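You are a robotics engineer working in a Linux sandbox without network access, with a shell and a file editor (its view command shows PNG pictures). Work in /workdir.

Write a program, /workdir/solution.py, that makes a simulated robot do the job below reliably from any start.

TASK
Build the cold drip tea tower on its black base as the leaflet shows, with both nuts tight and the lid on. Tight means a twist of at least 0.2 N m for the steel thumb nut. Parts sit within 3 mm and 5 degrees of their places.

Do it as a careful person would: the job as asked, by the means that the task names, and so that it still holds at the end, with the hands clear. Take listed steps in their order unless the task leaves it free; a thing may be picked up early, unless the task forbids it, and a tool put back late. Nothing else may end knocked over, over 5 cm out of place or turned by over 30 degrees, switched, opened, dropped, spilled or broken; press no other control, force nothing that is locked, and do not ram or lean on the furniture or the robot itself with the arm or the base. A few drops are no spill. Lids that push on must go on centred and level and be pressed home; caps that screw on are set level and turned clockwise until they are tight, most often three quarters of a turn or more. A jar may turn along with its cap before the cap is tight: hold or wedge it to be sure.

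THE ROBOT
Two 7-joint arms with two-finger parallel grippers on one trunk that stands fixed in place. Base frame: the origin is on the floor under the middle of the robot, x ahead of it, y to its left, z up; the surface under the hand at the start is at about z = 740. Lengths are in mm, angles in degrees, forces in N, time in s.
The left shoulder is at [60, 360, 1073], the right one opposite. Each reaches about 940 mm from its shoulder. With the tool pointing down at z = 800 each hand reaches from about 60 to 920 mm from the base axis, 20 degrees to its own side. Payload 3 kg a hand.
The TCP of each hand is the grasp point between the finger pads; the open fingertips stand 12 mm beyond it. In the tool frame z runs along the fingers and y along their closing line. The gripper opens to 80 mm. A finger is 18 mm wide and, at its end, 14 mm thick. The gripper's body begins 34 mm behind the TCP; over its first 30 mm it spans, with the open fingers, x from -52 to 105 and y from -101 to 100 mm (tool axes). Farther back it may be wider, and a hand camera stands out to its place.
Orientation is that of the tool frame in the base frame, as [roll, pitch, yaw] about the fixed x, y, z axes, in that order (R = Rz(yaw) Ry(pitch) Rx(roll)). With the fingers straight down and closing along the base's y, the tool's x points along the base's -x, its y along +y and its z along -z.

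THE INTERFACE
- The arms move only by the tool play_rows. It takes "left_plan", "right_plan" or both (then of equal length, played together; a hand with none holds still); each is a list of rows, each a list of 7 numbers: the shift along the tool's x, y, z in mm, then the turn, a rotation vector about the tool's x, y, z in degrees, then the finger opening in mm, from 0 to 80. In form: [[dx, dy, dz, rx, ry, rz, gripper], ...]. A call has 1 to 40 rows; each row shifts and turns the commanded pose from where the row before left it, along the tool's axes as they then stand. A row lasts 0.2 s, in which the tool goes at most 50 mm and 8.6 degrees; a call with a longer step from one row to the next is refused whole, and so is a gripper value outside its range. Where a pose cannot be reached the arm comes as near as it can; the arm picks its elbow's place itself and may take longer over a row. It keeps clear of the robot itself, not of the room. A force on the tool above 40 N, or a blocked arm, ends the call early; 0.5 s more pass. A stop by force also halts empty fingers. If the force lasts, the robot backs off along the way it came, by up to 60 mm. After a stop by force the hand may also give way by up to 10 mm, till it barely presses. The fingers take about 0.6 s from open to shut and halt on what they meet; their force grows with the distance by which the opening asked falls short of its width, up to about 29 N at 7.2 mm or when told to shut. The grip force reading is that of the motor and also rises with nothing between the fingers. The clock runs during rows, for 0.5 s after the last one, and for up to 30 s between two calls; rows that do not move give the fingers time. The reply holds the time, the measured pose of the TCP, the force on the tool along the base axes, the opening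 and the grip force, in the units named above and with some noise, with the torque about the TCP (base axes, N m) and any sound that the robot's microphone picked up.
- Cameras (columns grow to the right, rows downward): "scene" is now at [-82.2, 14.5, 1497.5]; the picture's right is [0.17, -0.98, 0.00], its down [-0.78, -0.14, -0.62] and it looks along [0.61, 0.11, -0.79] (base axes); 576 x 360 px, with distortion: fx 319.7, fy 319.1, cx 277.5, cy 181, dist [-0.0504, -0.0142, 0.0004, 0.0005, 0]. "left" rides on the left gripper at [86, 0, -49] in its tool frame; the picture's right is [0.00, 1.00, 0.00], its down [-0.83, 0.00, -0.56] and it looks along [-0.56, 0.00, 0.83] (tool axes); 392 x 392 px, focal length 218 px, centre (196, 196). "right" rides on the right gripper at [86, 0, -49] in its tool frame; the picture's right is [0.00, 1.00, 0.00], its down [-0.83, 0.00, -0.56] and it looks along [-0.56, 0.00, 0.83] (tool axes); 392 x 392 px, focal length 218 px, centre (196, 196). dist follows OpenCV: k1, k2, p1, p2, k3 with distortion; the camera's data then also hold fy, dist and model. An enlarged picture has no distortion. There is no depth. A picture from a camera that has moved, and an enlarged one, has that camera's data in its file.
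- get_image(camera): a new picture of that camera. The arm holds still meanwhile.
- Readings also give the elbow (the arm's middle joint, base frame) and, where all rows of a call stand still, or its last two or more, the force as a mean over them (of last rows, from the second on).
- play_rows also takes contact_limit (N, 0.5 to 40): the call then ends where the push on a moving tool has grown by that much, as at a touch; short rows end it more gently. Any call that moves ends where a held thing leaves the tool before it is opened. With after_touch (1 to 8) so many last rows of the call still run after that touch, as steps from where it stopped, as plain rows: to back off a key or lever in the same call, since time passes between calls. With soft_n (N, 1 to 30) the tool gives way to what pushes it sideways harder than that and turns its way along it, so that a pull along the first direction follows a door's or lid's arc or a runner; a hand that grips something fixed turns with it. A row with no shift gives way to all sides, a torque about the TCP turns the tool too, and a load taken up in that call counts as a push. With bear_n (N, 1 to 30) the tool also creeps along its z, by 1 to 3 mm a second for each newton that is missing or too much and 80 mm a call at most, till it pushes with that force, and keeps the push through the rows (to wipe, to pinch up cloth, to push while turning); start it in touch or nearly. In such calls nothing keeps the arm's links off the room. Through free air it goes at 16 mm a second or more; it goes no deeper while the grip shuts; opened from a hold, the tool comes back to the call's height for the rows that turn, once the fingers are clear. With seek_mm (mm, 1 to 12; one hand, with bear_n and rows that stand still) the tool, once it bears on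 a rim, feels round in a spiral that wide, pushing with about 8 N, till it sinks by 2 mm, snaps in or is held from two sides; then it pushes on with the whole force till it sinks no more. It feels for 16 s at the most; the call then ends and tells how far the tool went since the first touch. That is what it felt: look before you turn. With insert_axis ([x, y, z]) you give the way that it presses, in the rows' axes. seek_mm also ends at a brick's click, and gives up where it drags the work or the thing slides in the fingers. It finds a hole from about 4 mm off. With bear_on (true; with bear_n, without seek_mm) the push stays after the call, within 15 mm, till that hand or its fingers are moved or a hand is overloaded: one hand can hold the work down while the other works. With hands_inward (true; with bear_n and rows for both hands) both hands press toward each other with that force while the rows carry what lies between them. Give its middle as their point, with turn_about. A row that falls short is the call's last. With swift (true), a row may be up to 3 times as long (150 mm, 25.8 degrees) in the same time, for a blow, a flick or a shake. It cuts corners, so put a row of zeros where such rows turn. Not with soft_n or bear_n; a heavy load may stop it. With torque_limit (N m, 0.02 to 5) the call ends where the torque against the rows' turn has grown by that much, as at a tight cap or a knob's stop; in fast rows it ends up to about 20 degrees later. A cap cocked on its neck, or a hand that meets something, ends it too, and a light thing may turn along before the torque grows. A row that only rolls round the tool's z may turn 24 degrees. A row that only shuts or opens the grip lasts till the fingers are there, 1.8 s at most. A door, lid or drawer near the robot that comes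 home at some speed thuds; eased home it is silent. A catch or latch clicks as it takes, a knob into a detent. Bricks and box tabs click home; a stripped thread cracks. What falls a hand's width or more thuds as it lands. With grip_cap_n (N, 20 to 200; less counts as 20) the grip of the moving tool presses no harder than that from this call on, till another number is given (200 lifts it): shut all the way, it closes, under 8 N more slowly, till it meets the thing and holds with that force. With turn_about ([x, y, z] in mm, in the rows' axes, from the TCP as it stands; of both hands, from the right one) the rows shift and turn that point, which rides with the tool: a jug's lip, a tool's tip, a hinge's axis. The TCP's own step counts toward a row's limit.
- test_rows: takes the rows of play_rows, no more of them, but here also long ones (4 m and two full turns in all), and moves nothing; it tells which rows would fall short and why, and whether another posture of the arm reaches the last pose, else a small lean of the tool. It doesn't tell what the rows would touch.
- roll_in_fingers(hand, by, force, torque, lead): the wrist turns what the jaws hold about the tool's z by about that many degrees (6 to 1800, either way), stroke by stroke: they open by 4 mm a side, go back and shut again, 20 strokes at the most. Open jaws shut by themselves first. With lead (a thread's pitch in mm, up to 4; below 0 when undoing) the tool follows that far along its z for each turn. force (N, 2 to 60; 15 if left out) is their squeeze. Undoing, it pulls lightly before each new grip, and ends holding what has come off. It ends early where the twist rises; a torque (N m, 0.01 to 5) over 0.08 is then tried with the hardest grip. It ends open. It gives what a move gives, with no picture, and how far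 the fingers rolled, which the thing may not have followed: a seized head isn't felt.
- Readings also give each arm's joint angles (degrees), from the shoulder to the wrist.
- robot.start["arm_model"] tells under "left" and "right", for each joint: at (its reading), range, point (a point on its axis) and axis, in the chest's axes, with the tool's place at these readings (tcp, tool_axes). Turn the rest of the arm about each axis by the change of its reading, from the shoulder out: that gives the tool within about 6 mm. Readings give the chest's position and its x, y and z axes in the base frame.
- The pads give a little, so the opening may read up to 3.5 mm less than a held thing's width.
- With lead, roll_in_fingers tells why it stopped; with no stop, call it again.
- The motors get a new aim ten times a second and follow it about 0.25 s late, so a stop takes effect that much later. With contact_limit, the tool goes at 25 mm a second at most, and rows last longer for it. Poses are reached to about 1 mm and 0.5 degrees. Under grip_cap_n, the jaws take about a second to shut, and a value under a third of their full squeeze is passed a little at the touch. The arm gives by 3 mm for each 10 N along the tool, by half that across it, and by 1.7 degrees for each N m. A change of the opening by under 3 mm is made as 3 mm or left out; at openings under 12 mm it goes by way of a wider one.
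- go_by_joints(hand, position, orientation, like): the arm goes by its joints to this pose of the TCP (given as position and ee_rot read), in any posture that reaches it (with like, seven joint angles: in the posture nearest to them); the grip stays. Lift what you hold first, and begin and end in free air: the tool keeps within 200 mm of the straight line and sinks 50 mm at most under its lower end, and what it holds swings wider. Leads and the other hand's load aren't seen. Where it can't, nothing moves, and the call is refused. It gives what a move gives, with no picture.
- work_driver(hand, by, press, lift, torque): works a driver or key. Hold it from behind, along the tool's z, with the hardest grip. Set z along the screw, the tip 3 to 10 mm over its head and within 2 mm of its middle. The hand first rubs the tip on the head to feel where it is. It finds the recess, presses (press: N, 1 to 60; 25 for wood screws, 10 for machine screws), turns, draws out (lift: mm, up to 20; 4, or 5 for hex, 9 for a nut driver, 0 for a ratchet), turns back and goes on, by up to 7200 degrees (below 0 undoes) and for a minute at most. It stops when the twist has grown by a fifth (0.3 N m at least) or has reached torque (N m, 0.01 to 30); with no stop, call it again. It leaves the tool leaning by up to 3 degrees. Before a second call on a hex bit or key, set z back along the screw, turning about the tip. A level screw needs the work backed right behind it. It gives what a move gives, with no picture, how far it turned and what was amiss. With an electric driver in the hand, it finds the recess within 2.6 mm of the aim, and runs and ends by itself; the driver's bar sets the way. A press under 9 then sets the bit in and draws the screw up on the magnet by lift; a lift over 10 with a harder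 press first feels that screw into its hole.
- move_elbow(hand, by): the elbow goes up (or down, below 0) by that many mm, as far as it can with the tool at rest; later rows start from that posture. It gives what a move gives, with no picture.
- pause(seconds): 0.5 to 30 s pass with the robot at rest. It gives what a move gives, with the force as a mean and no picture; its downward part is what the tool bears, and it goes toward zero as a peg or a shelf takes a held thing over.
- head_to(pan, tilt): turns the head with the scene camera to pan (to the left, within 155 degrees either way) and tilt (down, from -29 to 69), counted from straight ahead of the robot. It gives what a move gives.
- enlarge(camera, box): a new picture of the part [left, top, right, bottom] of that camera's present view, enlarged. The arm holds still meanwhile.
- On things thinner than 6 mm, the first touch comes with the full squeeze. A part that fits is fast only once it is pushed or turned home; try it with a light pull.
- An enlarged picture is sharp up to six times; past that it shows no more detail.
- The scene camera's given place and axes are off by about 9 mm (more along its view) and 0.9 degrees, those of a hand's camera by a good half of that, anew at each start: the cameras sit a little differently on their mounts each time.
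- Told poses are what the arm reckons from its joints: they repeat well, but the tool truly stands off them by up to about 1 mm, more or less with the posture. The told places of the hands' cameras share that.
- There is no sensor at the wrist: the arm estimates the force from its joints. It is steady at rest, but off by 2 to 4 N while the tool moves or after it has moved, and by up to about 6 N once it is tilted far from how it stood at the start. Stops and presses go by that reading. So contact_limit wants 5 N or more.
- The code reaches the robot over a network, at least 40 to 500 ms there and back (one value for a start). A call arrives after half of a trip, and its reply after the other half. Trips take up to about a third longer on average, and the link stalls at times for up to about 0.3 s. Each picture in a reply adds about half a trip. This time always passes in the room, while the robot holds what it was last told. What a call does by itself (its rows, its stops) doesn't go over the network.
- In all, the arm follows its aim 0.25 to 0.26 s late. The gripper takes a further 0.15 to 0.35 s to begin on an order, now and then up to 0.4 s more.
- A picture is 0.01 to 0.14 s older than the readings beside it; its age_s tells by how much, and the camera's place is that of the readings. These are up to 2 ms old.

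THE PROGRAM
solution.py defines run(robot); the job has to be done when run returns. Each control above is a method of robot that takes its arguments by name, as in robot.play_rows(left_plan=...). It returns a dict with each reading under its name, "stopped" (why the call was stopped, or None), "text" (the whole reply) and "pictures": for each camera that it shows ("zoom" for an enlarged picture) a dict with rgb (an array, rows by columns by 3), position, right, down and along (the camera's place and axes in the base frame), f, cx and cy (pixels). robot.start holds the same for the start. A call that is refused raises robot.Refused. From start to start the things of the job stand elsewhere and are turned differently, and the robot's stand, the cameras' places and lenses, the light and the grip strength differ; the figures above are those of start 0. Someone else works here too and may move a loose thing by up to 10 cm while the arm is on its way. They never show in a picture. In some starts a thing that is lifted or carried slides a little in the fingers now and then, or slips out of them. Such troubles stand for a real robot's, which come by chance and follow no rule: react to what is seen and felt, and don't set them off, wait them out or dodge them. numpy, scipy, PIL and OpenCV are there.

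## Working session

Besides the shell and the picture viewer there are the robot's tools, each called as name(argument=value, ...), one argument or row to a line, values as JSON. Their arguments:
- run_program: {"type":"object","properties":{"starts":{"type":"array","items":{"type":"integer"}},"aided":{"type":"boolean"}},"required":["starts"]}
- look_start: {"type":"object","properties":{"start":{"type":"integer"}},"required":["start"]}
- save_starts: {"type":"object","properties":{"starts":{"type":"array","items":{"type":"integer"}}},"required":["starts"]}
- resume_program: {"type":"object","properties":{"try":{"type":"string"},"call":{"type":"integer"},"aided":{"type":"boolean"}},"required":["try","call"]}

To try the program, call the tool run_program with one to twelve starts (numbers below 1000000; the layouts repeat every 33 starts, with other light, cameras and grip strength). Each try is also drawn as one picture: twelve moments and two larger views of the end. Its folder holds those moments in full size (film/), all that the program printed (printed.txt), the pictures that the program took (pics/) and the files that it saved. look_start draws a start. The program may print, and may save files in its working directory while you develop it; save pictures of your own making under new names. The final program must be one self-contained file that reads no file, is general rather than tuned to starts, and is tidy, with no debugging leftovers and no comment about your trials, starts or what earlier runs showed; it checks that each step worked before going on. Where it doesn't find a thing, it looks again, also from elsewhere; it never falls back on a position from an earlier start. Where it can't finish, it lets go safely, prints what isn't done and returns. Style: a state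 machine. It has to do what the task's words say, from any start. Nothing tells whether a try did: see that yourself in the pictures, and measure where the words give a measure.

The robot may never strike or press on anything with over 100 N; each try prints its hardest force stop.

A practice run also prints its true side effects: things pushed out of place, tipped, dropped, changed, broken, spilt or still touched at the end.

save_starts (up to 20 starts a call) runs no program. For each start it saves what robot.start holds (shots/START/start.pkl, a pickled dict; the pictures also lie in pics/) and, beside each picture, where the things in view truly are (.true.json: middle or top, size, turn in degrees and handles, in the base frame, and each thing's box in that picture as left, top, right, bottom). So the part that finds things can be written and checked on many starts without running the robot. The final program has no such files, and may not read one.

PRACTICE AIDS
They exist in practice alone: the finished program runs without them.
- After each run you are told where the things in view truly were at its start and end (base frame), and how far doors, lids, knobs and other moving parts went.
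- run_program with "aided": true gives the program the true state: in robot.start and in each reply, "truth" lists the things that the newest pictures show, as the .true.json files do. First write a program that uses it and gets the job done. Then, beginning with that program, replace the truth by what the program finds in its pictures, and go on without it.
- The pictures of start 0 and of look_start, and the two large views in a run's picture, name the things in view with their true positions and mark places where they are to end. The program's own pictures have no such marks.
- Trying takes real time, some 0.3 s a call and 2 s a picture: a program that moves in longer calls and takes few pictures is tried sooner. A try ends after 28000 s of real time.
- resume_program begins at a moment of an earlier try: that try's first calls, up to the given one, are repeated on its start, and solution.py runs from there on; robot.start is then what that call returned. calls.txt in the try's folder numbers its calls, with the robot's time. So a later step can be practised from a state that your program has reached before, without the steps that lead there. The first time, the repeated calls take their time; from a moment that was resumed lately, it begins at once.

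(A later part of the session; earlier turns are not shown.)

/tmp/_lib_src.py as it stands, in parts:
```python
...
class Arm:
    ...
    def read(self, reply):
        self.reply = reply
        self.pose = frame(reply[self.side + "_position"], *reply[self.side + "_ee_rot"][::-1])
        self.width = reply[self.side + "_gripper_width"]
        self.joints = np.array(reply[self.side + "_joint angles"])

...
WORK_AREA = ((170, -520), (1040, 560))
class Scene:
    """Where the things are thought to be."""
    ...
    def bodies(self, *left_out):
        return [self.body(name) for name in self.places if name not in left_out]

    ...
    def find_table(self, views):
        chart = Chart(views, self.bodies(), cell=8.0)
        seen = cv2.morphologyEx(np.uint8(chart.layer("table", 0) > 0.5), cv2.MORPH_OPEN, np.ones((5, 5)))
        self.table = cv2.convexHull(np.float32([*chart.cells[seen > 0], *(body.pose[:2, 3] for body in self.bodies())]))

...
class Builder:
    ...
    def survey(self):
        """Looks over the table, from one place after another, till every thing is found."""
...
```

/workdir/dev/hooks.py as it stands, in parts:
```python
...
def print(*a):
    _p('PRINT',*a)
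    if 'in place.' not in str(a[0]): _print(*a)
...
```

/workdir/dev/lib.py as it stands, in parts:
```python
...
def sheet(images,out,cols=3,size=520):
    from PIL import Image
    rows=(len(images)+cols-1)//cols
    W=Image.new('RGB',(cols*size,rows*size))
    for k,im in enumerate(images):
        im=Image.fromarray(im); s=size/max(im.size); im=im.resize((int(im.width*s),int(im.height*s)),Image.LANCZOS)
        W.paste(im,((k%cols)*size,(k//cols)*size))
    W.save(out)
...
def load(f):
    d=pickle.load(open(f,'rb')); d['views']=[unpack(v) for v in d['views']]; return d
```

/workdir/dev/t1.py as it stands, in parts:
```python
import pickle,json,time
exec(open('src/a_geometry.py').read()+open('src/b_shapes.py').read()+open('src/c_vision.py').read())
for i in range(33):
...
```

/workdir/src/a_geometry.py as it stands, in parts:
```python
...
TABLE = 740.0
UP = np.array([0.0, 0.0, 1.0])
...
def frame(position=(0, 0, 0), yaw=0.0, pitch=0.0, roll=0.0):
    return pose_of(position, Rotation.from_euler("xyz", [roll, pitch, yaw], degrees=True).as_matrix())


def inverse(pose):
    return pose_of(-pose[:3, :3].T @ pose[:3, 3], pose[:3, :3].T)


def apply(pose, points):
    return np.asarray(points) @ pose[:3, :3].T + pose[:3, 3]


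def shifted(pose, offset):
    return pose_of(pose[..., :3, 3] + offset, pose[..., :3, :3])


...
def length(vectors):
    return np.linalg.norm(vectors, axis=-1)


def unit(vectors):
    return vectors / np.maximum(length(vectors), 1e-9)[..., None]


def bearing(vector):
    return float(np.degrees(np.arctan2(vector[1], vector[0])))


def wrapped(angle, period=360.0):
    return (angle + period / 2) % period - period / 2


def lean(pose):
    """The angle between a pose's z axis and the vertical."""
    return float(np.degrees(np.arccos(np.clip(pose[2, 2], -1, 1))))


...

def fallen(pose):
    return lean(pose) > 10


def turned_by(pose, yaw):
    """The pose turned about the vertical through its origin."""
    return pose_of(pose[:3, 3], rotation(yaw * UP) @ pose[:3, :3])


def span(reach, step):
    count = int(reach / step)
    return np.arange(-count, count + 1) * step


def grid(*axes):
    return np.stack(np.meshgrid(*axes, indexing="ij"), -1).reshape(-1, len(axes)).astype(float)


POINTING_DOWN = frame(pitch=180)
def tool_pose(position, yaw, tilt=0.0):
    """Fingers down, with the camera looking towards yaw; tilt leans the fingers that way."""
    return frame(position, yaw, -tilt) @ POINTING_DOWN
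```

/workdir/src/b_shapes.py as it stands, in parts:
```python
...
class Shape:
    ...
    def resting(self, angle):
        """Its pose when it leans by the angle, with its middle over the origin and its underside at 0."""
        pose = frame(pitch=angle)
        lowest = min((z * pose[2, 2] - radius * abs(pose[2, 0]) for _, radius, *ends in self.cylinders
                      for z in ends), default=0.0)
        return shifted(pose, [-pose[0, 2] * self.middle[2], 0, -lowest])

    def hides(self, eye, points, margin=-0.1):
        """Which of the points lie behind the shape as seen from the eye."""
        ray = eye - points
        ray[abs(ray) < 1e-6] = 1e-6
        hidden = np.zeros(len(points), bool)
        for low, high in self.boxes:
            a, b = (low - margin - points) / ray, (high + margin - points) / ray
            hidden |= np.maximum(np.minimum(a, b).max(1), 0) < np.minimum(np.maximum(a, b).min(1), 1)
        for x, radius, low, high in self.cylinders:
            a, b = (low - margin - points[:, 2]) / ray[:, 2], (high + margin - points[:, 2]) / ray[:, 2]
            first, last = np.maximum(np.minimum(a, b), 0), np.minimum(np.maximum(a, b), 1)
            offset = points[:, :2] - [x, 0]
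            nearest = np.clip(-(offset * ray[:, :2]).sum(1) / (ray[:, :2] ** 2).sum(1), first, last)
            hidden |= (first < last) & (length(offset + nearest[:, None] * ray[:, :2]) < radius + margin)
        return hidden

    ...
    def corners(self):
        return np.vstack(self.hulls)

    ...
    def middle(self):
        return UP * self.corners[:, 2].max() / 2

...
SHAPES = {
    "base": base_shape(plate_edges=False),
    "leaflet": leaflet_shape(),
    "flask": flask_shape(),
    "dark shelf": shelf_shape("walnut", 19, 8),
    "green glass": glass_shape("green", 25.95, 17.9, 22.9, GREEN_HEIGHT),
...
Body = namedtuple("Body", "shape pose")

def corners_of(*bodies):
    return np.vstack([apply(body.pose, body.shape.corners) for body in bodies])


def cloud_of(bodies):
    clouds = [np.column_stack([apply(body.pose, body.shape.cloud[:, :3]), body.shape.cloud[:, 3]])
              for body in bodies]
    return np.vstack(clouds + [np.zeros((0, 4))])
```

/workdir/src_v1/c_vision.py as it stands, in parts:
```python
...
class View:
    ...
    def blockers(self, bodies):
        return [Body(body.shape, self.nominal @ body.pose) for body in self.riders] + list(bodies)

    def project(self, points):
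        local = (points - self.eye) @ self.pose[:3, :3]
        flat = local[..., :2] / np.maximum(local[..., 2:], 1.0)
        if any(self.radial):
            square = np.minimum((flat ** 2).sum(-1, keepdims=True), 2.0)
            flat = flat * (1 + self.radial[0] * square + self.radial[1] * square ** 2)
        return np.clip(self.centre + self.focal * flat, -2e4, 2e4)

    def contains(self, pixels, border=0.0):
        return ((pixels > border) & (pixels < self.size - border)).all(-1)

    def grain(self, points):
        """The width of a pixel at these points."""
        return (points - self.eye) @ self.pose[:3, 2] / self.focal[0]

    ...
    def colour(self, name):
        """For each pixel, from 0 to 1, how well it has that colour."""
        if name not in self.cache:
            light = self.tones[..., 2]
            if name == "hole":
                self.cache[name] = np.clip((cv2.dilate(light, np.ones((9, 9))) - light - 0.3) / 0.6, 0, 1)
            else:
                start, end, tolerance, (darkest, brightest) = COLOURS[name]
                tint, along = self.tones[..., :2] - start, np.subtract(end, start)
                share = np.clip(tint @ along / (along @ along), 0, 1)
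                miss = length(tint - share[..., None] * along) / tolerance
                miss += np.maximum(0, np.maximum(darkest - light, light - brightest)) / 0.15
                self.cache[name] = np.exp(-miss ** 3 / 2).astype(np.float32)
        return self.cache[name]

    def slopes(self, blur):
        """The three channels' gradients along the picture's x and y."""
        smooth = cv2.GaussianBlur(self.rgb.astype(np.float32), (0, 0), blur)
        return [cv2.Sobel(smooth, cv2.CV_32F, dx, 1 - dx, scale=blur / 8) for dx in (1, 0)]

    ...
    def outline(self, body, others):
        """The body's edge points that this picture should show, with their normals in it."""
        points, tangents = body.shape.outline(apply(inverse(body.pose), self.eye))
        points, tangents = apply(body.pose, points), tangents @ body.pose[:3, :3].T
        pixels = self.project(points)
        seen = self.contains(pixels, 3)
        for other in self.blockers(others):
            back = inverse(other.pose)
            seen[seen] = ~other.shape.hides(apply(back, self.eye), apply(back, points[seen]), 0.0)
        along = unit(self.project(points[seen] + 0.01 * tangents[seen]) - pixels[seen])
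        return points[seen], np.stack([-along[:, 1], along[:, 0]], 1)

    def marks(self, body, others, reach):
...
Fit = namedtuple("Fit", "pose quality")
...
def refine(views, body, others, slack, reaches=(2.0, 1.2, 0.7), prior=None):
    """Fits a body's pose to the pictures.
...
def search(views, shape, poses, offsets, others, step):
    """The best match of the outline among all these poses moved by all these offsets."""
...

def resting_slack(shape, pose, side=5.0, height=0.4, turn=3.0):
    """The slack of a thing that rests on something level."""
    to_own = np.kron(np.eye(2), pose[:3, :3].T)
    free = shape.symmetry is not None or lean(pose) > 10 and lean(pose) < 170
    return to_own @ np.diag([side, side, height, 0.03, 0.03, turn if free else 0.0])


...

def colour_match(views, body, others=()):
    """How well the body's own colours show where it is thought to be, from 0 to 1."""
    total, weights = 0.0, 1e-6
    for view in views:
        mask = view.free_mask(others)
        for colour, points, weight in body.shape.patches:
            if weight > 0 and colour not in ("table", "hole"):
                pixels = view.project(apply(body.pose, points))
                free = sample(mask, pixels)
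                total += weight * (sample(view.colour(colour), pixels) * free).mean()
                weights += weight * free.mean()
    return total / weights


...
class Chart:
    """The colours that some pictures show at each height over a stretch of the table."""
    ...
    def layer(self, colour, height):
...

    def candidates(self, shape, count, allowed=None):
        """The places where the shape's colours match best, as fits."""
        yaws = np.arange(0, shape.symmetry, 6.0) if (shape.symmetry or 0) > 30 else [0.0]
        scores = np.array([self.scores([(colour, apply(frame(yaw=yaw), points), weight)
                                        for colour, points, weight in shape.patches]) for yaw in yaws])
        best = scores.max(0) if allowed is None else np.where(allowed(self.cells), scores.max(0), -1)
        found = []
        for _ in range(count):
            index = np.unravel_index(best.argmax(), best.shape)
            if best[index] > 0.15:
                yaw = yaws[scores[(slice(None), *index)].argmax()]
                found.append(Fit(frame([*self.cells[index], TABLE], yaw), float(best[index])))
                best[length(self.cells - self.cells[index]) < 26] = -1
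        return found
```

```bash
cd /workdir && cat dev/hooks.py dev/lib.py dev/lg.sh dev/t11.py dev/t12.py dev/e5.py; ls runs
```

```text
# ============================ development hooks (not part of the final program) ================
import pickle as _pickle, time as _time, traceback as _tb, os as _os
from PIL import Image as _Image
np.set_printoptions(precision=2, suppress=True, linewidth=220)
_NAMES={'tea tower base':'base','amber tea flask':'flask','green leaf glass':'green glass','blue water glass':'blue glass','dark lower shelf':'dark shelf','pale upper shelf':'pale shelf','leaf sieve':'sieve','wooden tower lid':'lid','steel thumb nut':'nut','tea tower leaflet':'leaflet'}
class _D: t=0; calls=0; pics=0; builder=None; log=[]; truth=[]; n=0; last=None
_LOG=open('log.txt','w'); _print=print
def _p(*a): _print(f'[{_D.t:6.1f} c{_D.calls}]',*a,file=_LOG,flush=True)
def print(*a):
    _p('PRINT',*a)
    if 'in place.' not in str(a[0]): _print(*a)
class _Robot:
    def __init__(s,r): s._r=r; s.start=r.start; s.Refused=r.Refused
    def __getattr__(s,k):
        f=getattr(s._r,k)
        def g(**kw):
            try: res=f(**kw)
            except s._r.Refused as e:
                _p('REFUSED',k,e); raise
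            _D.calls+=1; _D.t=res.get('t',_D.t)
            if k in('get_image','enlarge'):
                _D.pics+=1
                if 'truth' in res: _D.truth=res['truth']
                return res
            _D.last=res
            side=kw.get('hand') or ('left' if 'left_plan' in kw else 'right')
            extra=[l for l in res['text'].split('\n') if l and not l.startswith(('stopped','t:','left_','right_','chest','head','left joints','right joints','truth'))]
            if k!='head_to' and (VERBOSE or extra or res['stopped']):
                rows=kw.get(side+'_plan')
                _p('   ',k if not rows else f'rows{len(rows)}',side[0],res[side+'_position'],res[side+'_ee_rot'],'F',res[side+'_wrist_force'],'M',res[side+'_moment'],'w',res[side+'_gripper_width'],'j',[int(round(j)) for j in res[side+'_joint angles']],(res['stopped'] or '').replace('the force on the tool changed by as much as was asked','TOUCH').split('; the commanded')[0],[e for e in extra if e not in _D.log] or '')
                _D.log=[e for e in extra if 'so far' in e]
            return res
        return g
def _pose(p): return f'{p[:3,3]} yaw {bearing(p[:3,0]):.2f} lean {lean(p):.2f}'
def _overlay(view,bodies,others,tag):
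    im=cv2.resize(view.rgb,None,fx=2,fy=2,interpolation=cv2.INTER_CUBIC).copy()
    for b in bodies:
        pts,_=view.outline(b,others)
        for u,v in view.project(pts)*2: cv2.circle(im,(int(u*8-4),int(v*8-4)),6,(255,0,255),-1,cv2.LINE_AA,3)
    _D.n+=1; _Image.fromarray(im).save(f'o{_D.n:03d}_{tag.replace(" ","_")}.jpg',quality=85)
def _name(shape): return next((n for n,s in SHAPES.items() if s is shape),'?')
def _pack(v): return dict(rgb=v.rgb,told=v.told,focal=v.focal,centre=v.centre,nominal=v.nominal,mount=v.camera.mount,tints=list(v.camera.tints),tool=getattr(v,'tool',None),width=getattr(v,'width',80))
def _dump(kind,**kw):
    for k in ('views',):
        kw[k]=[_pack(v) for v in kw[k]]
    kw['places']=dict(_D.builder.scene.places); kw['built']=list(_D.builder.scene.built); kw['truth']=_D.truth
    _pickle.dump(kw,open(f'd{_D.n:03d}_{kind}.pkl','wb'))
def _true(name,pose):
    c=[t for t in _D.truth if _NAMES.get(t['name']) and _NAMES[t['name']] in name]
    if not c: return ''
    mid=apply(pose,[0,0,SHAPES[name].corners[:,2].max()/2])
    t=min(c,key=lambda t:length(np.array(t['centre'])-mid))
    return f"| truth-est {np.array(t['centre'])-mid} yaw {t['yaw']} tilt {t.get('tilt')}"
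def _wrap(owner,name,after):
    f=getattr(owner,name) if not isinstance(owner,dict) else owner[name]
    def g(*a,**k):
        r=f(*a,**k); after(r,*a,**k); return r
    if isinstance(owner,dict): owner[name]=g
    else: setattr(owner,name,g)
_G=globals()
def _a_look(r,arm,*a,**k): r.width=arm.width
_wrap(Arm,'look',_a_look)
def _a_held(r,view,load):
    n=_name(load.shape); d=r.pose@inverse(load.pose)
    _p('  held',n,f'q {r.quality:.2f} foot {r.pose[:3,3]} moved {r.pose[:3,3]-load.pose[:3,3]} turn {rotation_vector(d[:3,:3])}',_true(n,view.tool@r.pose))
    _overlay(view,[Body(load.shape,view.tool@r.pose)],[],'held_'+n); _dump('held',views=[view],name=n,prior=load.pose,fit=tuple(r))
_wrap(_G,'measure_held',_a_held)
def _a_measure(r,views,body,others,*a,**k):
    n=_name(body.shape)
    if len(views)==1:
        _p('  measure',n,f'q {r.quality:.2f} col {colour_match(views,Body(body.shape,r.pose),others):.2f}',_pose(r.pose),'moved',r.pose[:3,3]-body.pose[:3,3],_true(n,r.pose))
        _overlay(views[0],[Body(body.shape,r.pose)],others,'measure_'+n); _dump('measure',views=views,name=n,prior=body.pose,fit=tuple(r),others=[(_name(o.shape),o.pose) for o in others])
_wrap(_G,'measure',_a_measure)
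_adjust=Scene.adjust
def _adj(s,name,views,held):
    old=s.places[name]; _adjust(s,name,views,held); new=s.places[name]
    _p('  adjust',name,_pose(new),'moved',new[:3,3]-old[:3,3]); _overlay(views[0],[s.body(name)],s.bodies(name)+held,'adjust_'+name)
Scene.adjust=_adj
def _a_find(r,s,name,views,*a,**k):
    _p('  find',name,r,_pose(s.places[name]) if r else '',_true(name,s.places[name]) if r else '')
_wrap(Scene,'find',_a_find)
def _a_table(r,s,views):
    _D.n+=1; _dump('survey',views=views)
    if 'leaflet' in s.places: _p('  leaflet',_pose(s.places['leaflet']),_true('leaflet',s.places['leaflet']))
_wrap(Scene,'find_table',_a_table)
def _a_cal(r,camera,sightings,base): _p('  calibrate',len(sightings),_pose(r[0]),f'miss {r[1]:.2f}',camera.mount[:3,3],rotation_vector(camera.mount[:3,:3]))
_wrap(_G,'calibrate',_a_cal)
def _a_sight(r,view,*a):
    if r[0].quality<0.75: _p('  sight_base q',round(r[0].quality,2)); _overlay(view,[Body(SHAPES['base'],r[0].pose)],[],'sight')
_wrap(_G,'sight_base',_a_sight)
def _a_choose(r,pl,step):
    pick=r[0]; gaps,ease=pick.arm.room(pick.pose[None],pl.cloud(pick.arm,step.part),pick.grip.opening)
    _p('  choose',step.part,pick.arm.side,'relay' if r[1] else 'direct',f'w {pick.grip.width:.0f} tilt {180-lean(pick.pose):.0f} gap {gaps[0]:.0f} ease {ease[0]:.0f}',pick.pose[:3,3])
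_wrap(Planner,'choose',_a_choose)
def _a_sink(r,b): _p('  sink',r,f'foot {b.foot_height():.1f} entry {b.step.entry} seat {b.step.seat}', 'off',(inverse(b.scene.seat(b.step))@b.arm.pose@b.arm.load.pose)[:2,3],'F',b.arm.reply[b.arm.side+'_wrist_force'])
_wrap(Builder,'sink',_a_sink)
def _state(name):
    f=getattr(Builder,name)
    def g(b):
        _p('STATE',name,b.steps[0].part if b.steps else '',f'cpu {_time.process_time():.0f} pics {_D.pics}')
        if name in('carry','insert','tighten','choose','release','recover'): _save(b,name)
        if (name,b.steps[0].part if b.steps else '')==STOP_AT: raise SystemExit
        return f(b)
    setattr(Builder,name,g)
def _save(b,state):
    d=dict(state=state,places=b.scene.places,built=b.scene.built,table=b.scene.table,steps=[tuple(s) for s in b.steps],relay=b.relay,spin=b.spin,arm=b.arm and b.arm.side,
      pick=b.pick and (tuple(b.pick.grip),b.pick.pose),
      arms=[dict(aim=a.aim,opening=a.opening,load=a.load and (_name(a.load.shape),a.load.pose),load_width=a.load_width,mount=a.camera.mount,offsets=a.camera.offsets,tints=a.camera.tints) for a in b.arms])
    _pickle.dump(d,open(f's{_D.calls:04d}_{state}.pkl','wb'))
def _restore(b,d):
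    b.scene.places,b.scene.built,b.scene.table=d['places'],d['built'],d['table']
    b.steps=[s for s in STEPS if s.part in [t[0] for t in d['steps']]]; b.relay=d['relay']; b.spin=d['spin']
    for a,e in zip(b.arms,d['arms']):
        a.aim,a.opening,a.load_width=e['aim'],e['opening'],e['load_width']; a.load=e['load'] and Body(SHAPES[e['load'][0]],e['load'][1])
        a.camera.mount,a.camera.offsets,a.camera.tints=e['mount'],e['offsets'],e['tints']
        if a.side==d['arm']: b.arm=a
    if d['pick']: b.pick=Pick(b.arm,Grip(*d['pick'][0]),d['pick'][1],0)
    return State(d['state'])
for _s in State:
    if _s is not State.DONE: _state(_s.value)
def run(robot):
    r=_Robot(robot)
    if RESUME:
        d=_pickle.loads(RESUME); st=dict(d['start']); st.update({k:v for k,v in robot.start.items() if k!='arm_model'})
        if 'left_position' not in robot.start: st.update(r.pause(seconds=0.5))
        r.start=st
    b=_D.builder=Builder(r)
    try:
        if RESUME:
            first=_restore(b,d); b.park=lambda: first
        if 'experiment' in _G: experiment(b)
        else: b.run()
    except SystemExit: pass
    except Exception: _tb.print_exc(file=__import__('sys').stdout)
    _p('END',f'cpu {_time.process_time():.0f} pics {_D.pics}'); _print(_D.log)
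import pickle,json,time,sys,glob,os
_src=''.join(open(f).read()+'\n' for f in sorted(glob.glob('/workdir/src/*.py')))
open('/tmp/_lib_src.py','w').write(_src)
exec(compile(_src,'/tmp/_lib_src.py','exec'))
np.set_printoptions(precision=2,suppress=True,linewidth=200)
NAMES={'tea tower base':'base','amber tea flask':'flask','green leaf glass':'green glass','blue water glass':'blue glass','dark lower shelf':'dark shelf','pale upper shelf':'pale shelf','leaf sieve':'sieve','wooden tower lid':'lid','steel thumb nut':'first nut','tea tower leaflet':'leaflet'}
def truth_of(things):
    T={}
    for t in things:
        n=NAMES.get(t['name'])
        if n is None: continue
        if n in T: n='second nut'
        T[n]=frame([*t['centre'][:2],t['centre'][2]-t['size'][2]/2],t['yaw'])
    return T
def shot(i):
    s=pickle.load(open(f'/workdir/shots/{i%33}/start.pkl','rb'))
    return s,truth_of(json.load(open(f'/workdir/shots/{i%33}/pics/000_scene.true.json'))['things'])
def overlay(view, bodies, others=(), scale=2, colours=((255,0,255),(0,255,255),(255,255,0),(255,0,0))):
    im=cv2.resize(view.rgb,None,fx=scale,fy=scale,interpolation=cv2.INTER_CUBIC).copy()
    for k,b in enumerate(bodies):
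        pts,_=view.outline(b,[o for o in list(others)+list(bodies) if o is not b])
        for u,v in view.project(pts)*scale:
            cv2.circle(im,(int(u*8-4),int(v*8-4)),6,colours[k%len(colours)],-1,cv2.LINE_AA,3)
    return im
def sheet(images,out,cols=3,size=520):
    from PIL import Image
    rows=(len(images)+cols-1)//cols
    W=Image.new('RGB',(cols*size,rows*size))
    for k,im in enumerate(images):
        im=Image.fromarray(im); s=size/max(im.size); im=im.resize((int(im.width*s),int(im.height*s)),Image.LANCZOS)
        W.paste(im,((k%cols)*size,(k//cols)*size))
    W.save(out)
def topview(places,extra=(),title=''):
    im=np.full((700,700,3),255,np.uint8)
    def px(p): return np.stack([350-(p[...,1]-50)*0.7,700-(p[...,0]-100)*0.7],-1)
    for n,p in places.items():
        for h in SHAPES[n].hulls:
            cv2.polylines(im,[cv2.convexHull(px(apply(p,h)).astype(np.int32))],True,(0,0,0),1)
        cv2.putText(im,n,tuple(px(p[:3,3]).astype(int).tolist()),0,0.45,(200,0,0),1)
    for b in extra:
        for h in b.shape.hulls:
            cv2.polylines(im,[cv2.convexHull(px(apply(b.pose,h)).astype(np.int32))],True,(0,0,255),1)
    for y in (360,-360): cv2.circle(im,tuple(px(np.array([60,y])).astype(int).tolist()),int(800*0.7),(0,160,0),1)
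    cv2.putText(im,title,(5,20),0,0.7,(0,0,0),2)
    return im
def unpack(d):
    cam=Camera(); cam.mount=d['mount']; cam.tints=list(d['tints'])
    t=d['told']; v=View(dict(rgb=d['rgb'],right=t[:3,0],down=t[:3,1],along=t[:3,2],position=t[:3,3],f=d['focal'][0],cx=d['centre'][0],cy=d['centre'][1]),cam)
    v.nominal=d['nominal']; v.pose=v.nominal@cam.mount; v.eye=v.pose[:3,3]; v.tool=d['tool']
    v.riders=[Body(s,inverse(CAMERA_MOUNT)) for s in (HOUSING,finger_shape(round(d['width'])))]
    return v
def load(f):
    d=pickle.load(open(f,'rb')); d['views']=[unpack(v) for v in d['views']]; return d
#!/bin/bash
# lg.sh run_dir [from-pattern] [n]: compact log
sed -e 's/; the commanded pose now.*//' -e 's/stopped in row \([0-9]*\) ([a-z]* hand): the force on the tool changed by as much as was asked/TOUCH@\1/' $(ls $1/log.txt 2>/dev/null || echo $1/printed.txt) | cut -c1-${W:-210}
exec(open('/workdir/dev/lib.py').read())
for r in sorted(glob.glob(sys.argv[1])):
    fs=sorted(glob.glob(r+'/d*_measure.pkl'))
    if not fs: continue
    d=pickle.load(open(fs[-1],'rb'))
    T={}
    for t in d['truth']:
        n=NAMES.get(t['name'])
        if n in T: n='second nut'
        if n: T[n]=t
    if 'base' not in T: continue
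    B=frame([*T['base']['centre'][:2],740],T['base']['yaw'])
    print(r,' | '.join(f"{n[:7]} {apply(inverse(B),t['centre'])[0]:.1f},{apply(inverse(B),t['centre'])[1]:.1f},{t['centre'][2]:.0f}" for n,t in T.items() if n not in('base','leaflet') and length(apply(inverse(B),t['centre'])[:2])<70))
exec(open('/workdir/dev/lib.py').read())
ims=[]
for r in ('010_start3','011_start5','011_start9'):
    fs=sorted(glob.glob(f'runs/{r}/d*survey.pkl'))
    d=load(fs[-1]); print(r,len(d['views']),list(d['places']))
    odd=[t for t in d['truth'] if t['tilt']>20]; print(odd)
    c=np.array(odd[0]['centre'])
    vs=[v for v in d['views'] if v.contains(v.project(c),30)]
    vs=sorted(vs,key=lambda v:v.grain(c))
    for v in vs[:2]+vs[-2:]:
        u=v.project(c); h=int(70/v.grain(c))
        im=cv2.getRectSubPix(v.rgb,(2*h,2*h),tuple(u.tolist())); ims.append(im); print(round(v.grain(c),2),end=' ')
    print()
sheet(ims,'v/m.png',4,380)
def experiment(b):
    L,R=b.arms
    def jump(arm,pose,like=None):
        like=arm.chain.solve(pose[None])[0][0] if like is None else like
        t=_D.t; j0=arm.joints
        try:
            arm.call('go_by_joints',position=[float(v) for v in pose[:3,3]],orientation=[float(v) for v in Rotation.from_matrix(pose[:3,:3]).as_euler('xyz',degrees=True)],like=[float(v) for v in like])
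        except Exception as e: _print('refused',e); return
        _print(f'dt {_D.t-t:.1f} maxdj {abs(like-j0).max():.0f} err',arm.pose[:3,3]-pose[:3,3],f'{apart(arm.pose,pose)[1]:.2f}','dj',(arm.joints-like).round(1))
    def still(arm):
        p=arm.pose; arm.play([arm.aim]*2); _print('  still',arm.pose[:3,3]-p[:3,3],f'{apart(arm.pose,p)[1]:.2f}')
    jump(R,tool_pose((480,-60,1100),0))
    jump(R,tool_pose((330,-520,1150),0))
    jump(L,tool_pose((430,365,1150),0))
    rng=np.random.default_rng(0)
    p=np.array([600,0,1080.])
    for i in range(7):
        jump(L,tool_pose(p,30),L.joints if i else None); still(L); p=p+rng.normal(size=3)*[1,1,0]
    _print('rows')
    for i in range(6):
        p=p+rng.normal(size=3)*[1,1,0]; e=[]
        for k in range(5):
            L.steer(tool_pose(p,30),tolerance=0.1,tries=1); e.append(f'{length((L.pose[:3,3]-p)[:2]):.2f}/{apart(L.pose,tool_pose(p,30))[1]:.2f}')
        _print(e)
    _print('creep')
    for d in ([0.2,0,0],[0,0.2,0],[-0.2,0,0],[0,-0.2,0]):
        p=L.pose[:3,3]; e=[]
        for k in range(7):
            L.play([shifted(L.aim,d)]); e.append((L.pose[:3,3]-p)[:2].round(1).tolist())
        _print(d,e)
003_start20
004_start0
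005_start0
006_start0
007_start1
008_start0
009_start16
010_start0
010_start16
010_start3
011_start0
011_start1
011_start10
011_start11
011_start12
011_start2
011_start4
011_start5
011_start6
011_start7
011_start8
011_start9
012_start2
013_start2
```

```bash
cd /workdir && python3 dev/t12.py && ls runs/011_start1 | head -20 && ls runs/011_start1/film | head -20
```

```text
010_start3 40 ['base', 'leaflet', 'blue glass', 'pale shelf', 'lid', 'first nut', 'second nut', 'flask', 'dark shelf', 'green glass']
[{'name': 'leaf sieve', 'centre': [353.0, 32.0, 754.0], 'size': [44.0, 44.0, 58.0], 'yaw': -164.0, 'tilt': 106, 'foot_top_z': [717.0, 792.0]}]
0.96 1.17 1.37 1.43 
011_start5 40 ['base', 'leaflet', 'blue glass', 'pale shelf', 'lid', 'first nut', 'second nut', 'flask', 'dark shelf', 'sieve']
[{'name': 'green leaf glass', 'centre': [904.0, 184.0, 769.0], 'size': [52.0, 52.0, 76.0], 'yaw': 87.0, 'tilt': 70, 'foot_top_z': [722.0, 816.0]}]
0.96 1.13 1.53 1.72 
011_start9 40 ['base', 'leaflet', 'lid', 'flask', 'dark shelf', 'green glass', 'sieve', 'pale shelf', 'first nut', 'second nut']
[{'name': 'blue water glass', 'centre': [410.0, 118.0, 769.0], 'size': [58.0, 58.0, 92.0], 'yaw': -99.0, 'tilt': 90, 'foot_top_z': [729.0, 809.0]}]
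0.85 1.0 1.39 1.47 
calls.txt
d001_survey.pkl
d002_measure.pkl
d003_measure.pkl
d004_measure.pkl
d005_held.pkl
d006_measure.pkl
d007_held.pkl
d009_measure.pkl
d010_measure.pkl
d011_measure.pkl
d012_measure.pkl
d013_held.pkl
d014_held.pkl
d015_measure.pkl
d016_measure.pkl
d017_measure.pkl
d018_measure.pkl
d019_survey.pkl
d020_survey.pkl
00_0s.png
01_33s.png
02_76s.png
03_136s.png
04_199s.png
05_287s.png
06_361s.png
07_509s.png
08_709s.png
09_946s.png
10_1168s.png
11_1318s.png
```

View /workdir/start0/pics/000_scene.png

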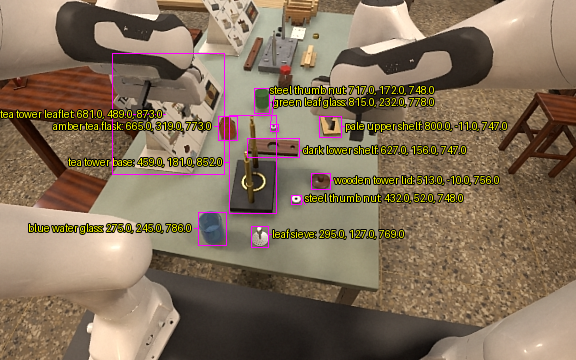

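View /workdir/v/m.png

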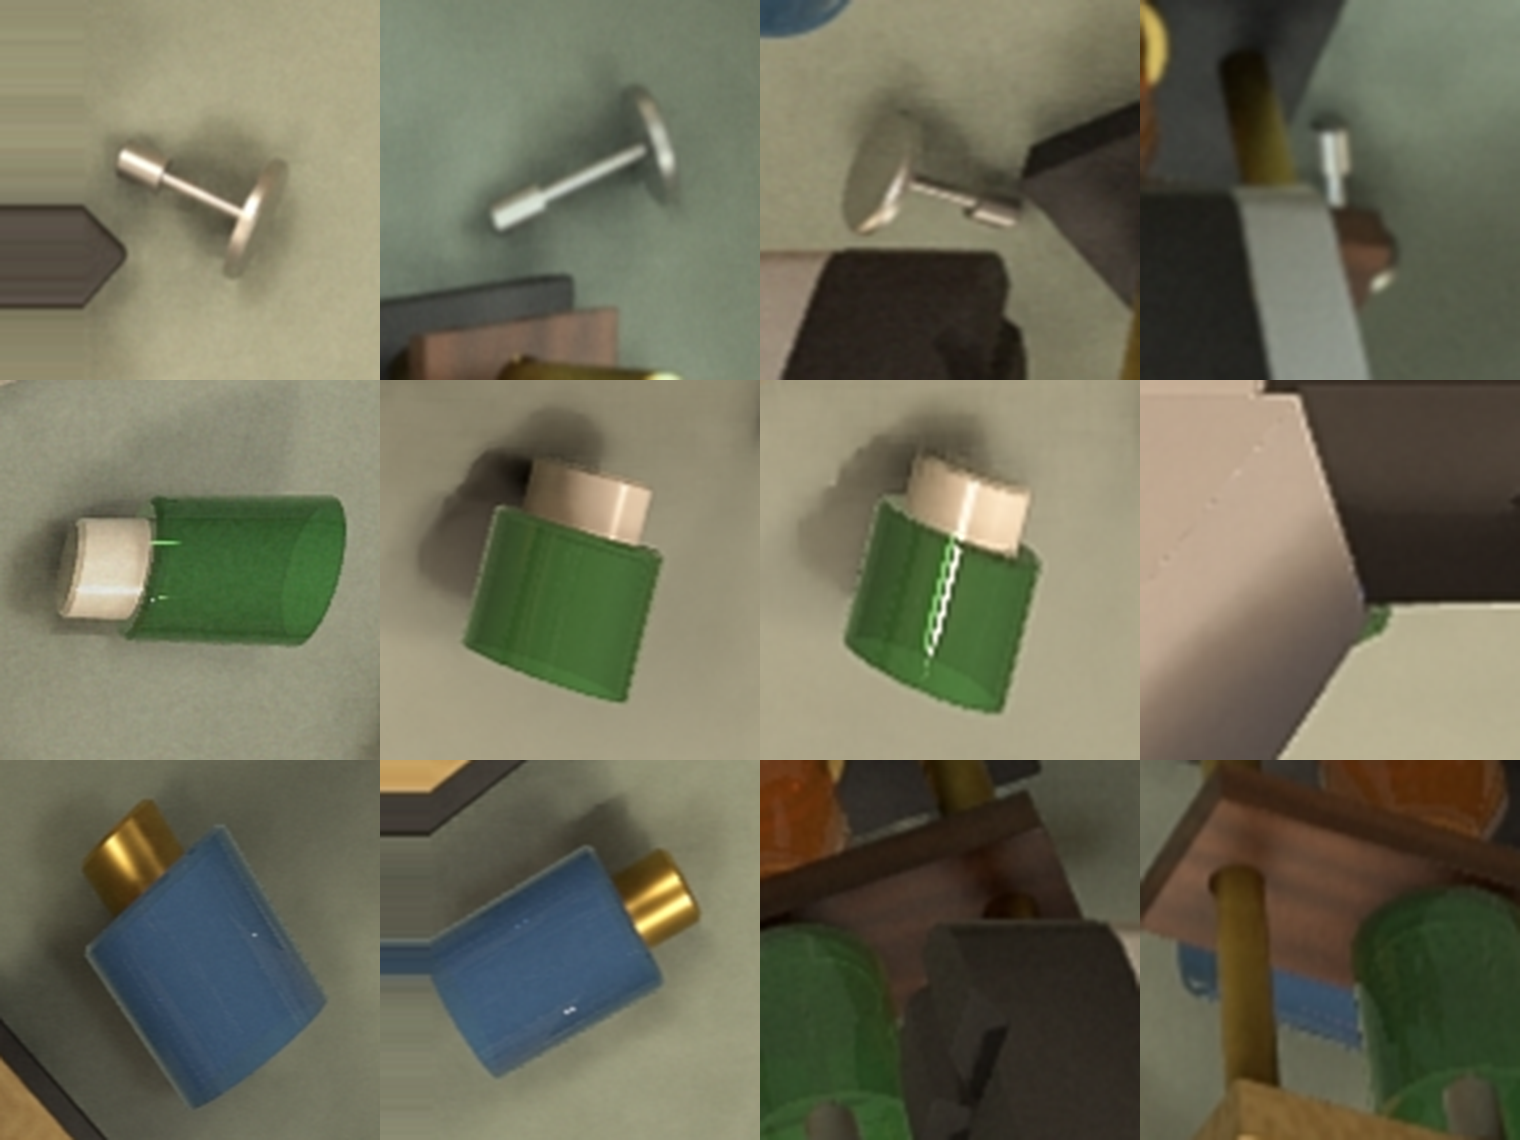

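```bash
cd /workdir && python3 - <<'EOF'
import re
def sub(f, old, new):
    s=open(f).read(); assert s.count(old)==1,(f,old,s.count(old)); open(f,'w').write(s.replace(old,new))
A='src/a_geometry.py'
sub(A,'''def fallen(pose):
    return lean(pose) > 10
''','''def posture(pose):
    """0 for a thing that stands, 1 for one that lies, 2 for one that is upside down."""
    return int(lean(pose) > 10) + int(lean(pose) > 170)
''')
sub(A,'''    return frame(position, yaw, -tilt) @ POINTING_DOWN
''','''    return frame(position, yaw, -tilt) @ POINTING_DOWN


def way_out(tools):
    """The steepest direction in which each finger stays in its own plane."""
    return unit(UP - tools[..., 2:3, 1] * tools[..., :3, 1])


def backed(tools, way):
    return shifted(tools, np.asarray(way)[..., None] * way_out(tools))
''')
B='src/b_shapes.py'
sub(B,'''    def hides(self, eye, points, margin=-0.1):''','''    def aligned(self, pose, other):
        """The pose that looks like the given one and whose y axis is nearest to another's."""
        angle = bearing(pose[:3, :3].T @ other[:3, 1]) - 90
        return pose @ frame(yaw=angle - wrapped(angle, self.symmetry) if self.symmetry else angle)

    def hides(self, eye, points, margin=-0.1):''')
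sub(B,'''def corners_of(*bodies):''','''def outline_of(body, eye, others):
    """Points and tangents of the body's edges that the others do not hide from the eye."""
    points, tangents = body.shape.outline(apply(inverse(body.pose), eye))
    points, tangents = apply(body.pose, points), tangents @ body.pose[:3, :3].T
    for other in others:
        back = inverse(other.pose)
        seen = ~other.shape.hides(apply(back, eye), apply(back, points), 0.0)
        points, tangents = points[seen], tangents[seen]
    return points, tangents


class Tower(Shape):
    """The base and the parts in it, to be measured as one."""

    def __init__(self, bodies):
        super().__init__(180)
        self.bodies = [Body(shape, inverse(bodies[0].pose) @ pose) for shape, pose in bodies]
        self.patches = SHAPES["base"].patches

    def outline(self, eye):
        curves = [outline_of(body, eye, [other for other in self.bodies if other is not body])
                  for body in self.bodies]
        return tuple(np.vstack(part) for part in zip(*curves))


def corners_of(*bodies):''')
sub(B,'''def cloud_of(bodies):''','''def underside(*bodies):
    return corners_of(*bodies)[:, 2].min()


def cloud_of(bodies):''')
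C='src/c_vision.py'
sub(C,'''            else:
                start, end, tolerance''','''            elif name == "edge":
                self.cache[name] = np.clip(length(np.dstack(self.slopes(0.9))) / 8 - 0.5, 0, 1)
            else:
                start, end, tolerance''')
sub(C,'''        points, tangents = body.shape.outline(apply(inverse(body.pose), self.eye))
        points, tangents = apply(body.pose, points), tangents @ body.pose[:3, :3].T
        pixels = self.project(points)
        seen = self.contains(pixels, 3)
        for other in self.blockers(others):
            back = inverse(other.pose)
            seen[seen] = ~other.shape.hides(apply(back, self.eye), apply(back, points[seen]), 0.0)
        along = unit(self.project(points[seen] + 0.01 * tangents[seen]) - pixels[seen])
        return points[seen], np.stack([-along[:, 1], along[:, 0]], 1)
''','''        points, tangents = outline_of(body, self.eye, self.blockers(others))
        pixels = self.project(points)
        seen = self.contains(pixels, 3)
        along = unit(self.project(points[seen] + 0.01 * tangents[seen]) - pixels[seen])
        return points[seen], np.stack([-along[:, 1], along[:, 0]], 1)

    def share(self, body, others):
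        """How much of the body's outline this picture should show, from 0 to 1."""
        if not self.contains(self.project(body.pose[:3, 3]), -100):
            return 0.0
        return len(self.outline(body, others)[0]) / len(outline_of(body, self.eye, [])[0])
''')
s=open(C).read()
a=s.index('def resting_slack'); b=s.index('def colour_match')
s=s[:a]+'''def resting_slack(shape, pose, side=5.0, height=0.4, turn=3.0, tilt=0.03):
    """The slack of a thing that rests on something level."""
    to_own = np.kron(np.eye(2), pose[:3, :3].T)
    turns = shape.symmetry is not None or posture(pose) == 1
    return to_own @ np.diag([side, side, height, tilt, tilt, turn if turns else 0.0])


def measure(views, body, others, reach=6.0, turn=6.0):
    """Looks for a resting body within reach of where it is thought to be, and measures it."""
    shape, pose = body
    if posture(pose) == 1 or shape.symmetry in (180, 360):
        yaws = span(turn, 1.5)
    else:
        yaws = span((shape.symmetry or 0) / 2, 5.0)
    step = max(1.0, reach / 9)
    offsets = grid(span(reach, step), span(reach, step), [0])
    rough = search(views, shape, [turned_by(pose, yaw) for yaw in yaws], offsets, others, step).pose
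    return refine(views, Body(shape, rough), others, resting_slack(shape, rough),
                  (1.6 * step, 1.1 * step, 0.7))


def clearest(views, body, others, count):
    """The pictures that show most of the body, and show it largest."""
    merits = [view.share(body, others) ** 2 / max(view.grain(body.pose[:3, 3]), 0.2) for view in views]
    return [views[index] for index in np.argsort(merits)[::-1][:count] if merits[index] > 0]


def measure_fallen(views, shape, point, others, reach=27.0):
    """For each lean in which the shape can rest, its best fit near the point."""
    views, fits = clearest(views, Body(shape, frame(point)), others, 5), []
    offsets = grid(span(reach, 3.0), span(reach, 3.0), [0])
    for angle in shape.leans if views else ():
        lies = 0 < angle < 180
        yaws = np.arange(0, 360 if lies else 180 if shape.symmetry == 180 else 1, 8)
        poses = [frame(point, yaw) @ shape.resting(angle) for yaw in yaws]
        rough = search(views, shape, poses, offsets, others, 3.0).pose
        fits.append(measure(views, Body(shape, rough), others, 4.0))
    return fits


def measure_held(view, load):
    """Measures the pose, in the tool's frame, of a body in the fingers; it may have slid."""
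    shape, held = load
    turn, offset = held[:3, :3].T, held[:3, 3]
    to_own = np.block([[turn, turn @ np.radians(np.cross(np.eye(3), offset)).T], [0 * turn, turn]])

    def fitted(pose, slide):
        slack = to_own @ np.diag([slide, 0.5, slide, 0.4, slide, 0.6])
        return refine([view], Body(shape, pose), [], slack, (1.8, 1.1, 0.7))

    best = fitted(view.tool @ held, 0.6)
    for aside, swing, step in ((5, 12, 1.0), (16, 64, 1.5)):
        offsets = grid(span(aside, step), [0], np.arange(-aside, 14 + aside, step)) @ view.tool[:3, :3].T
        poses = [view.tool @ frame(pitch=pitch) @ held for pitch in span(swing, 3 * step)]
        fit = fitted(search([view], shape, poses, offsets, [], step).pose, 3.0)
        best = fit if fit.quality > best.quality + 0.06 else best
        if best.quality > 0.6:
            break
    return Fit(inverse(view.tool) @ best.pose, best.quality)


'''+s[b:]
a=s.index('    def candidates(self')
s=s[:a]+'''    def peaks(self, score, count, allowed, least):
        """The indices of the best few cells that lie apart from each other."""
        score = np.where(allowed(self.cells), score, -1) if allowed else score.copy()
        for _ in range(count):
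            index = np.unravel_index(score.argmax(), score.shape)
            if score[index] > least:
                yield index
            score[length(self.cells - self.cells[index]) < 30] = -1

    def candidates(self, shape, count, allowed=None):
        """The places where the colours of the standing shape match best, as fits."""
        yaws = np.arange(0, shape.symmetry, 6.0) if (shape.symmetry or 0) > 30 else [0.0]
        scores = np.dstack([self.scores([(colour, apply(frame(yaw=yaw), points), weight)
                                         for colour, points, weight in shape.patches]) for yaw in yaws])
        return [Fit(frame([*self.cells[index], TABLE], yaws[scores[index].argmax()]), scores[index].max())
                for index in self.peaks(scores.max(2), count, allowed, 0.15)]

    def blobs(self, shape, count, allowed=None):
        """The points of the table over which most of the shape's colour shows."""
        height = 2 * round(min(shape.middle[2], abs(shape.corners[:, 0]).max()) / 3)
        score = cv2.GaussianBlur(self.layer(shape.colour, height), (0, 0), 12 / self.cell)
        return [np.array([*self.cells[index], TABLE]) for index in self.peaks(score, count, allowed, 0.06)]
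'''
open(C,'w').write(s)
EOF
cat > dev/t14.py <<'EOF'
exec(open('/workdir/dev/lib.py').read())
ims=[]
for r,name in (('010_start3','sieve'),('011_start5','green glass'),('011_start9','blue glass')):
    fs=sorted(glob.glob(f'runs/{r}/d*survey.pkl'))
    d=load(fs[-1]); odd=[t for t in d['truth'] if t['tilt']>20][0]; print(r,odd)
    for nv in (8,16):
        views=d['views'][:nv]; others=[Body(SHAPES[n],p) for n,p in d['places'].items() if n!=name]
        t=time.time(); ch=Chart(views,others,*WORK_AREA); sh=SHAPES[name]
        S=Scene(); S.places={n:p for n,p in d['places'].items() if n!=name}; S.find_table(views)
        pts=ch.blobs(sh,6,lambda c:(c[...,0]<950))
        print(nv,[p[:2] for p in pts],round(time.time()-t,1))
        if nv==8: ims.append(np.uint8(np.dstack([ch.layer(sh.colour,14)[::-1,::-1]]*3)*255))
        for p in pts[:3]:
            t=time.time()
            for f in measure_fallen(views,sh,p,others):
                print('   ',p[:2],f'q {f.quality:.2f} col {colour_match(views,Body(sh,f.pose),others):.2f} lean {lean(f.pose):.0f} mid',apply(f.pose,sh.middle),f'az {bearing(f.pose[:3,2]):.0f}')
            print('   t',round(time.time()-t,1))
sheet(ims,'v/m.png',3,520)
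EOF
python3 dev/t14.py
```

```text
010_start3 {'name': 'leaf sieve', 'centre': [353.0, 32.0, 754.0], 'size': [44.0, 44.0, 58.0], 'yaw': -164.0, 'tilt': 106, 'foot_top_z': [717.0, 792.0]}
8 [array([ 318., -520.]), array([ 706., -442.]), array([ 876., -520.]), array([690., 220.]), array([320., 458.]), array([ 580., -436.])] 0.3
    [ 318. -520.] q 0.23 col 0.00 lean 0 mid [ 343.83 -491.3   768.79] az 71
    [ 318. -520.] q 0.28 col 0.00 lean 106 mid [ 334.34 -507.68  754.22] az -116
   t 0.3
    [ 706. -442.] q 0.31 col 0.00 lean 0 mid [ 719.37 -453.04  768.8 ] az 90
    [ 706. -442.] q 0.37 col 0.00 lean 106 mid [ 714.17 -423.53  754.23] az -10
   t 0.3
    [ 876. -520.] q 0.30 col 0.00 lean 0 mid [ 849.38 -529.42  768.81] az 45
    [ 876. -520.] q 0.34 col 0.00 lean 106 mid [ 869.58 -511.32  754.22] az -29
   t 0.3
16 [array([ 318., -520.]), array([320., 458.]), array([688., 220.]), array([ 554., -472.]), array([226., 536.]), array([ 636., -484.])] 0.4
    [ 318. -520.] q 0.23 col 0.00 lean 0 mid [ 343.83 -491.3   768.79] az 71
    [ 318. -520.] q 0.28 col 0.00 lean 106 mid [ 334.34 -507.68  754.22] az -116
   t 0.3
    [320. 458.] q 0.27 col 0.00 lean 0 mid [299.45 455.01 768.78] az 9
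    [320. 458.] q 0.32 col 0.00 lean 106 mid [332.78 465.81 754.22] az 126
   t 0.3
    [688. 220.] q 0.29 col 0.16 lean 0 mid [693.66 244.16 768.86] az -16
    [688. 220.] q 0.34 col 0.18 lean 106 mid [674.54 244.13 754.24] az 91
   t 1.4
011_start5 {'name': 'green leaf glass', 'centre': [904.0, 184.0, 769.0], 'size': [52.0, 52.0, 76.0], 'yaw': 87.0, 'tilt': 70, 'foot_top_z': [722.0, 816.0]}
8 [array([934., 180.]), array([904., 176.]), array([916., 204.]), array([946., 208.]), array([946., 152.]), array([916., 148.])] 0.3
    [934. 180.] q 0.12 col 0.42 lean 0 mid [943.11 175.53 778.14] az -142
    [934. 180.] q 0.60 col 0.51 lean 70 mid [904.05 183.62 769.3 ] az -17
    [934. 180.] q 0.23 col 0.46 lean 90 mid [914.6  180.93 765.81] az 174
    [934. 180.] q 0.21 col 0.52 lean 180 mid [903.76 180.81 778.17] az -64
   t 1.2
    [904. 176.] q 0.15 col 0.54 lean 0 mid [895.44 180.38 778.16] az 0
    [904. 176.] q 0.60 col 0.51 lean 70 mid [904.05 183.62 769.3 ] az -17
    [904. 176.] q 0.23 col 0.45 lean 90 mid [915.7  181.89 766.08] az 172
    [904. 176.] q 0.23 col 0.37 lean 180 mid [890.09 185.49 778.03] az -54
   t 1.1
    [916. 204.] q 0.15 col 0.54 lean 0 mid [895.44 180.38 778.16] az 0
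    [916. 204.] q 0.60 col 0.51 lean 70 mid [904.   183.56 769.35] az -17
    [916. 204.] q 0.30 col 0.46 lean 90 mid [895.23 185.2  765.74] az -10
    [916. 204.] q 0.21 col 0.37 lean 180 mid [890.36 185.34 778.03] az -53
   t 1.7
16 [array([932., 182.]), array([902., 178.]), array([914., 206.]), array([948., 208.]), array([948., 156.]), array([918., 152.])] 0.3
    [932. 182.] q 0.09 col 0.61 lean 0 mid [918.23 180.71 778.22] az -154
    [932. 182.] q 0.57 col 0.51 lean 70 mid [903.95 183.54 769.09] az -17
    [932. 182.] q 0.21 col 0.47 lean 90 mid [914.1  182.54 766.07] az 175
    [932. 182.] q 0.19 col 0.53 lean 180 mid [899.68 180.87 778.02] az -80
   t 2.6
    [902. 178.] q 0.15 col 0.35 lean 0 mid [876.19 182.64 778.26] az -30
    [902. 178.] q 0.56 col 0.51 lean 70 mid [903.96 183.57 769.08] az -17
    [902. 178.] q 0.24 col 0.47 lean 90 mid [914.14 185.81 766.04] az -179
    [902. 178.] q 0.16 col 0.41 lean 180 mid [891.82 184.99 778.1 ] az -100
   t 2.6
    [914. 206.] q 0.15 col 0.43 lean 0 mid [882.26 180.82 778.02] az 135
    [914. 206.] q 0.57 col 0.51 lean 70 mid [903.95 183.54 769.09] az -17
    [914. 206.] q 0.21 col 0.47 lean 90 mid [914.1  182.54 766.07] az 175
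    [914. 206.] q 0.17 col 0.41 lean 180 mid [891.74 184.69 778.08] az -105
   t 2.7
011_start9 {'name': 'blue water glass', 'centre': [410.0, 118.0, 769.0], 'size': [58.0, 58.0, 92.0], 'yaw': -99.0, 'tilt': 90, 'foot_top_z': [729.0, 809.0]}
8 [array([420., 112.]), array([450., 110.]), array([402., 136.]), array([392., 100.]), array([436., 138.]), array([434.,  84.])] 0.2
    [420. 112.] q 0.12 col 0.55 lean 0 mid [430.21 128.78 786.24] az -140
    [420. 112.] q 0.17 col 0.50 lean 58 mid [416.33 111.12 777.07] az -161
    [420. 112.] q 0.51 col 0.74 lean 90 mid [409.47 118.35 768.87] az -7
    [420. 112.] q 0.15 col 0.71 lean 180 mid [415.83 123.96 786.16] az 154
   t 1.0
    [450. 110.] q 0.12 col 0.55 lean 0 mid [430.21 128.78 786.24] az -140
    [450. 110.] q 0.20 col 0.54 lean 58 mid [420.59 109.02 777.1 ] az -163
    [450. 110.] q 0.48 col 0.61 lean 90 mid [431.94 114.83 768.95] az 171
    [450. 110.] q 0.11 col 0.65 lean 180 mid [433.99 124.13 786.16] az -127
   t 1.0
    [402. 136.] q 0.18 col 0.38 lean 0 mid [395.35 130.91 786.19] az -8
    [402. 136.] q 0.13 col 0.48 lean 58 mid [397.57 112.66 777.36] az -158
    [402. 136.] q 0.51 col 0.74 lean 90 mid [409.47 118.35 768.87] az -7
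    [402. 136.] q 0.10 col 0.22 lean 180 mid [394.46 146.37 786.2 ] az 118
   t 1.0
16 [array([424., 110.]), array([400., 128.]), array([452., 122.]), array([396.,  98.]), array([448.,  92.]), array([428., 140.])] 0.3
    [424. 110.] q 0.14 col 0.57 lean 0 mid [434.88 125.33 786.1 ] az 160
    [424. 110.] q 0.20 col 0.92 lean 58 mid [433.04 100.65 777.37] az -95
    [424. 110.] q 0.59 col 0.80 lean 90 mid [409.05 116.8  768.63] az -9
    [424. 110.] q 0.12 col 0.71 lean 180 mid [435.8  113.2  786.23] az 54
   t 1.9
    [400. 128.] q 0.18 col 0.38 lean 0 mid [395.35 130.91 786.19] az -8
    [400. 128.] q 0.18 col 0.48 lean 58 mid [397.63 112.04 776.96] az -160
    [400. 128.] q 0.51 col 0.81 lean 90 mid [409.47 118.35 768.87] az -7
    [400. 128.] q 0.17 col 0.69 lean 180 mid [416.04 125.4  786.19] az 158
   t 1.1
    [452. 122.] q 0.12 col 0.57 lean 0 mid [435.2  124.9  786.14] az 100
    [452. 122.] q 0.24 col 0.57 lean 58 mid [436.78 111.69 777.39] az -80
    [452. 122.] q 0.28 col 0.30 lean 90 mid [435.19 122.56 768.95] az 80
    [452. 122.] q 0.11 col 0.63 lean 180 mid [441.03 110.01 786.24] az -136
   t 2.6
```

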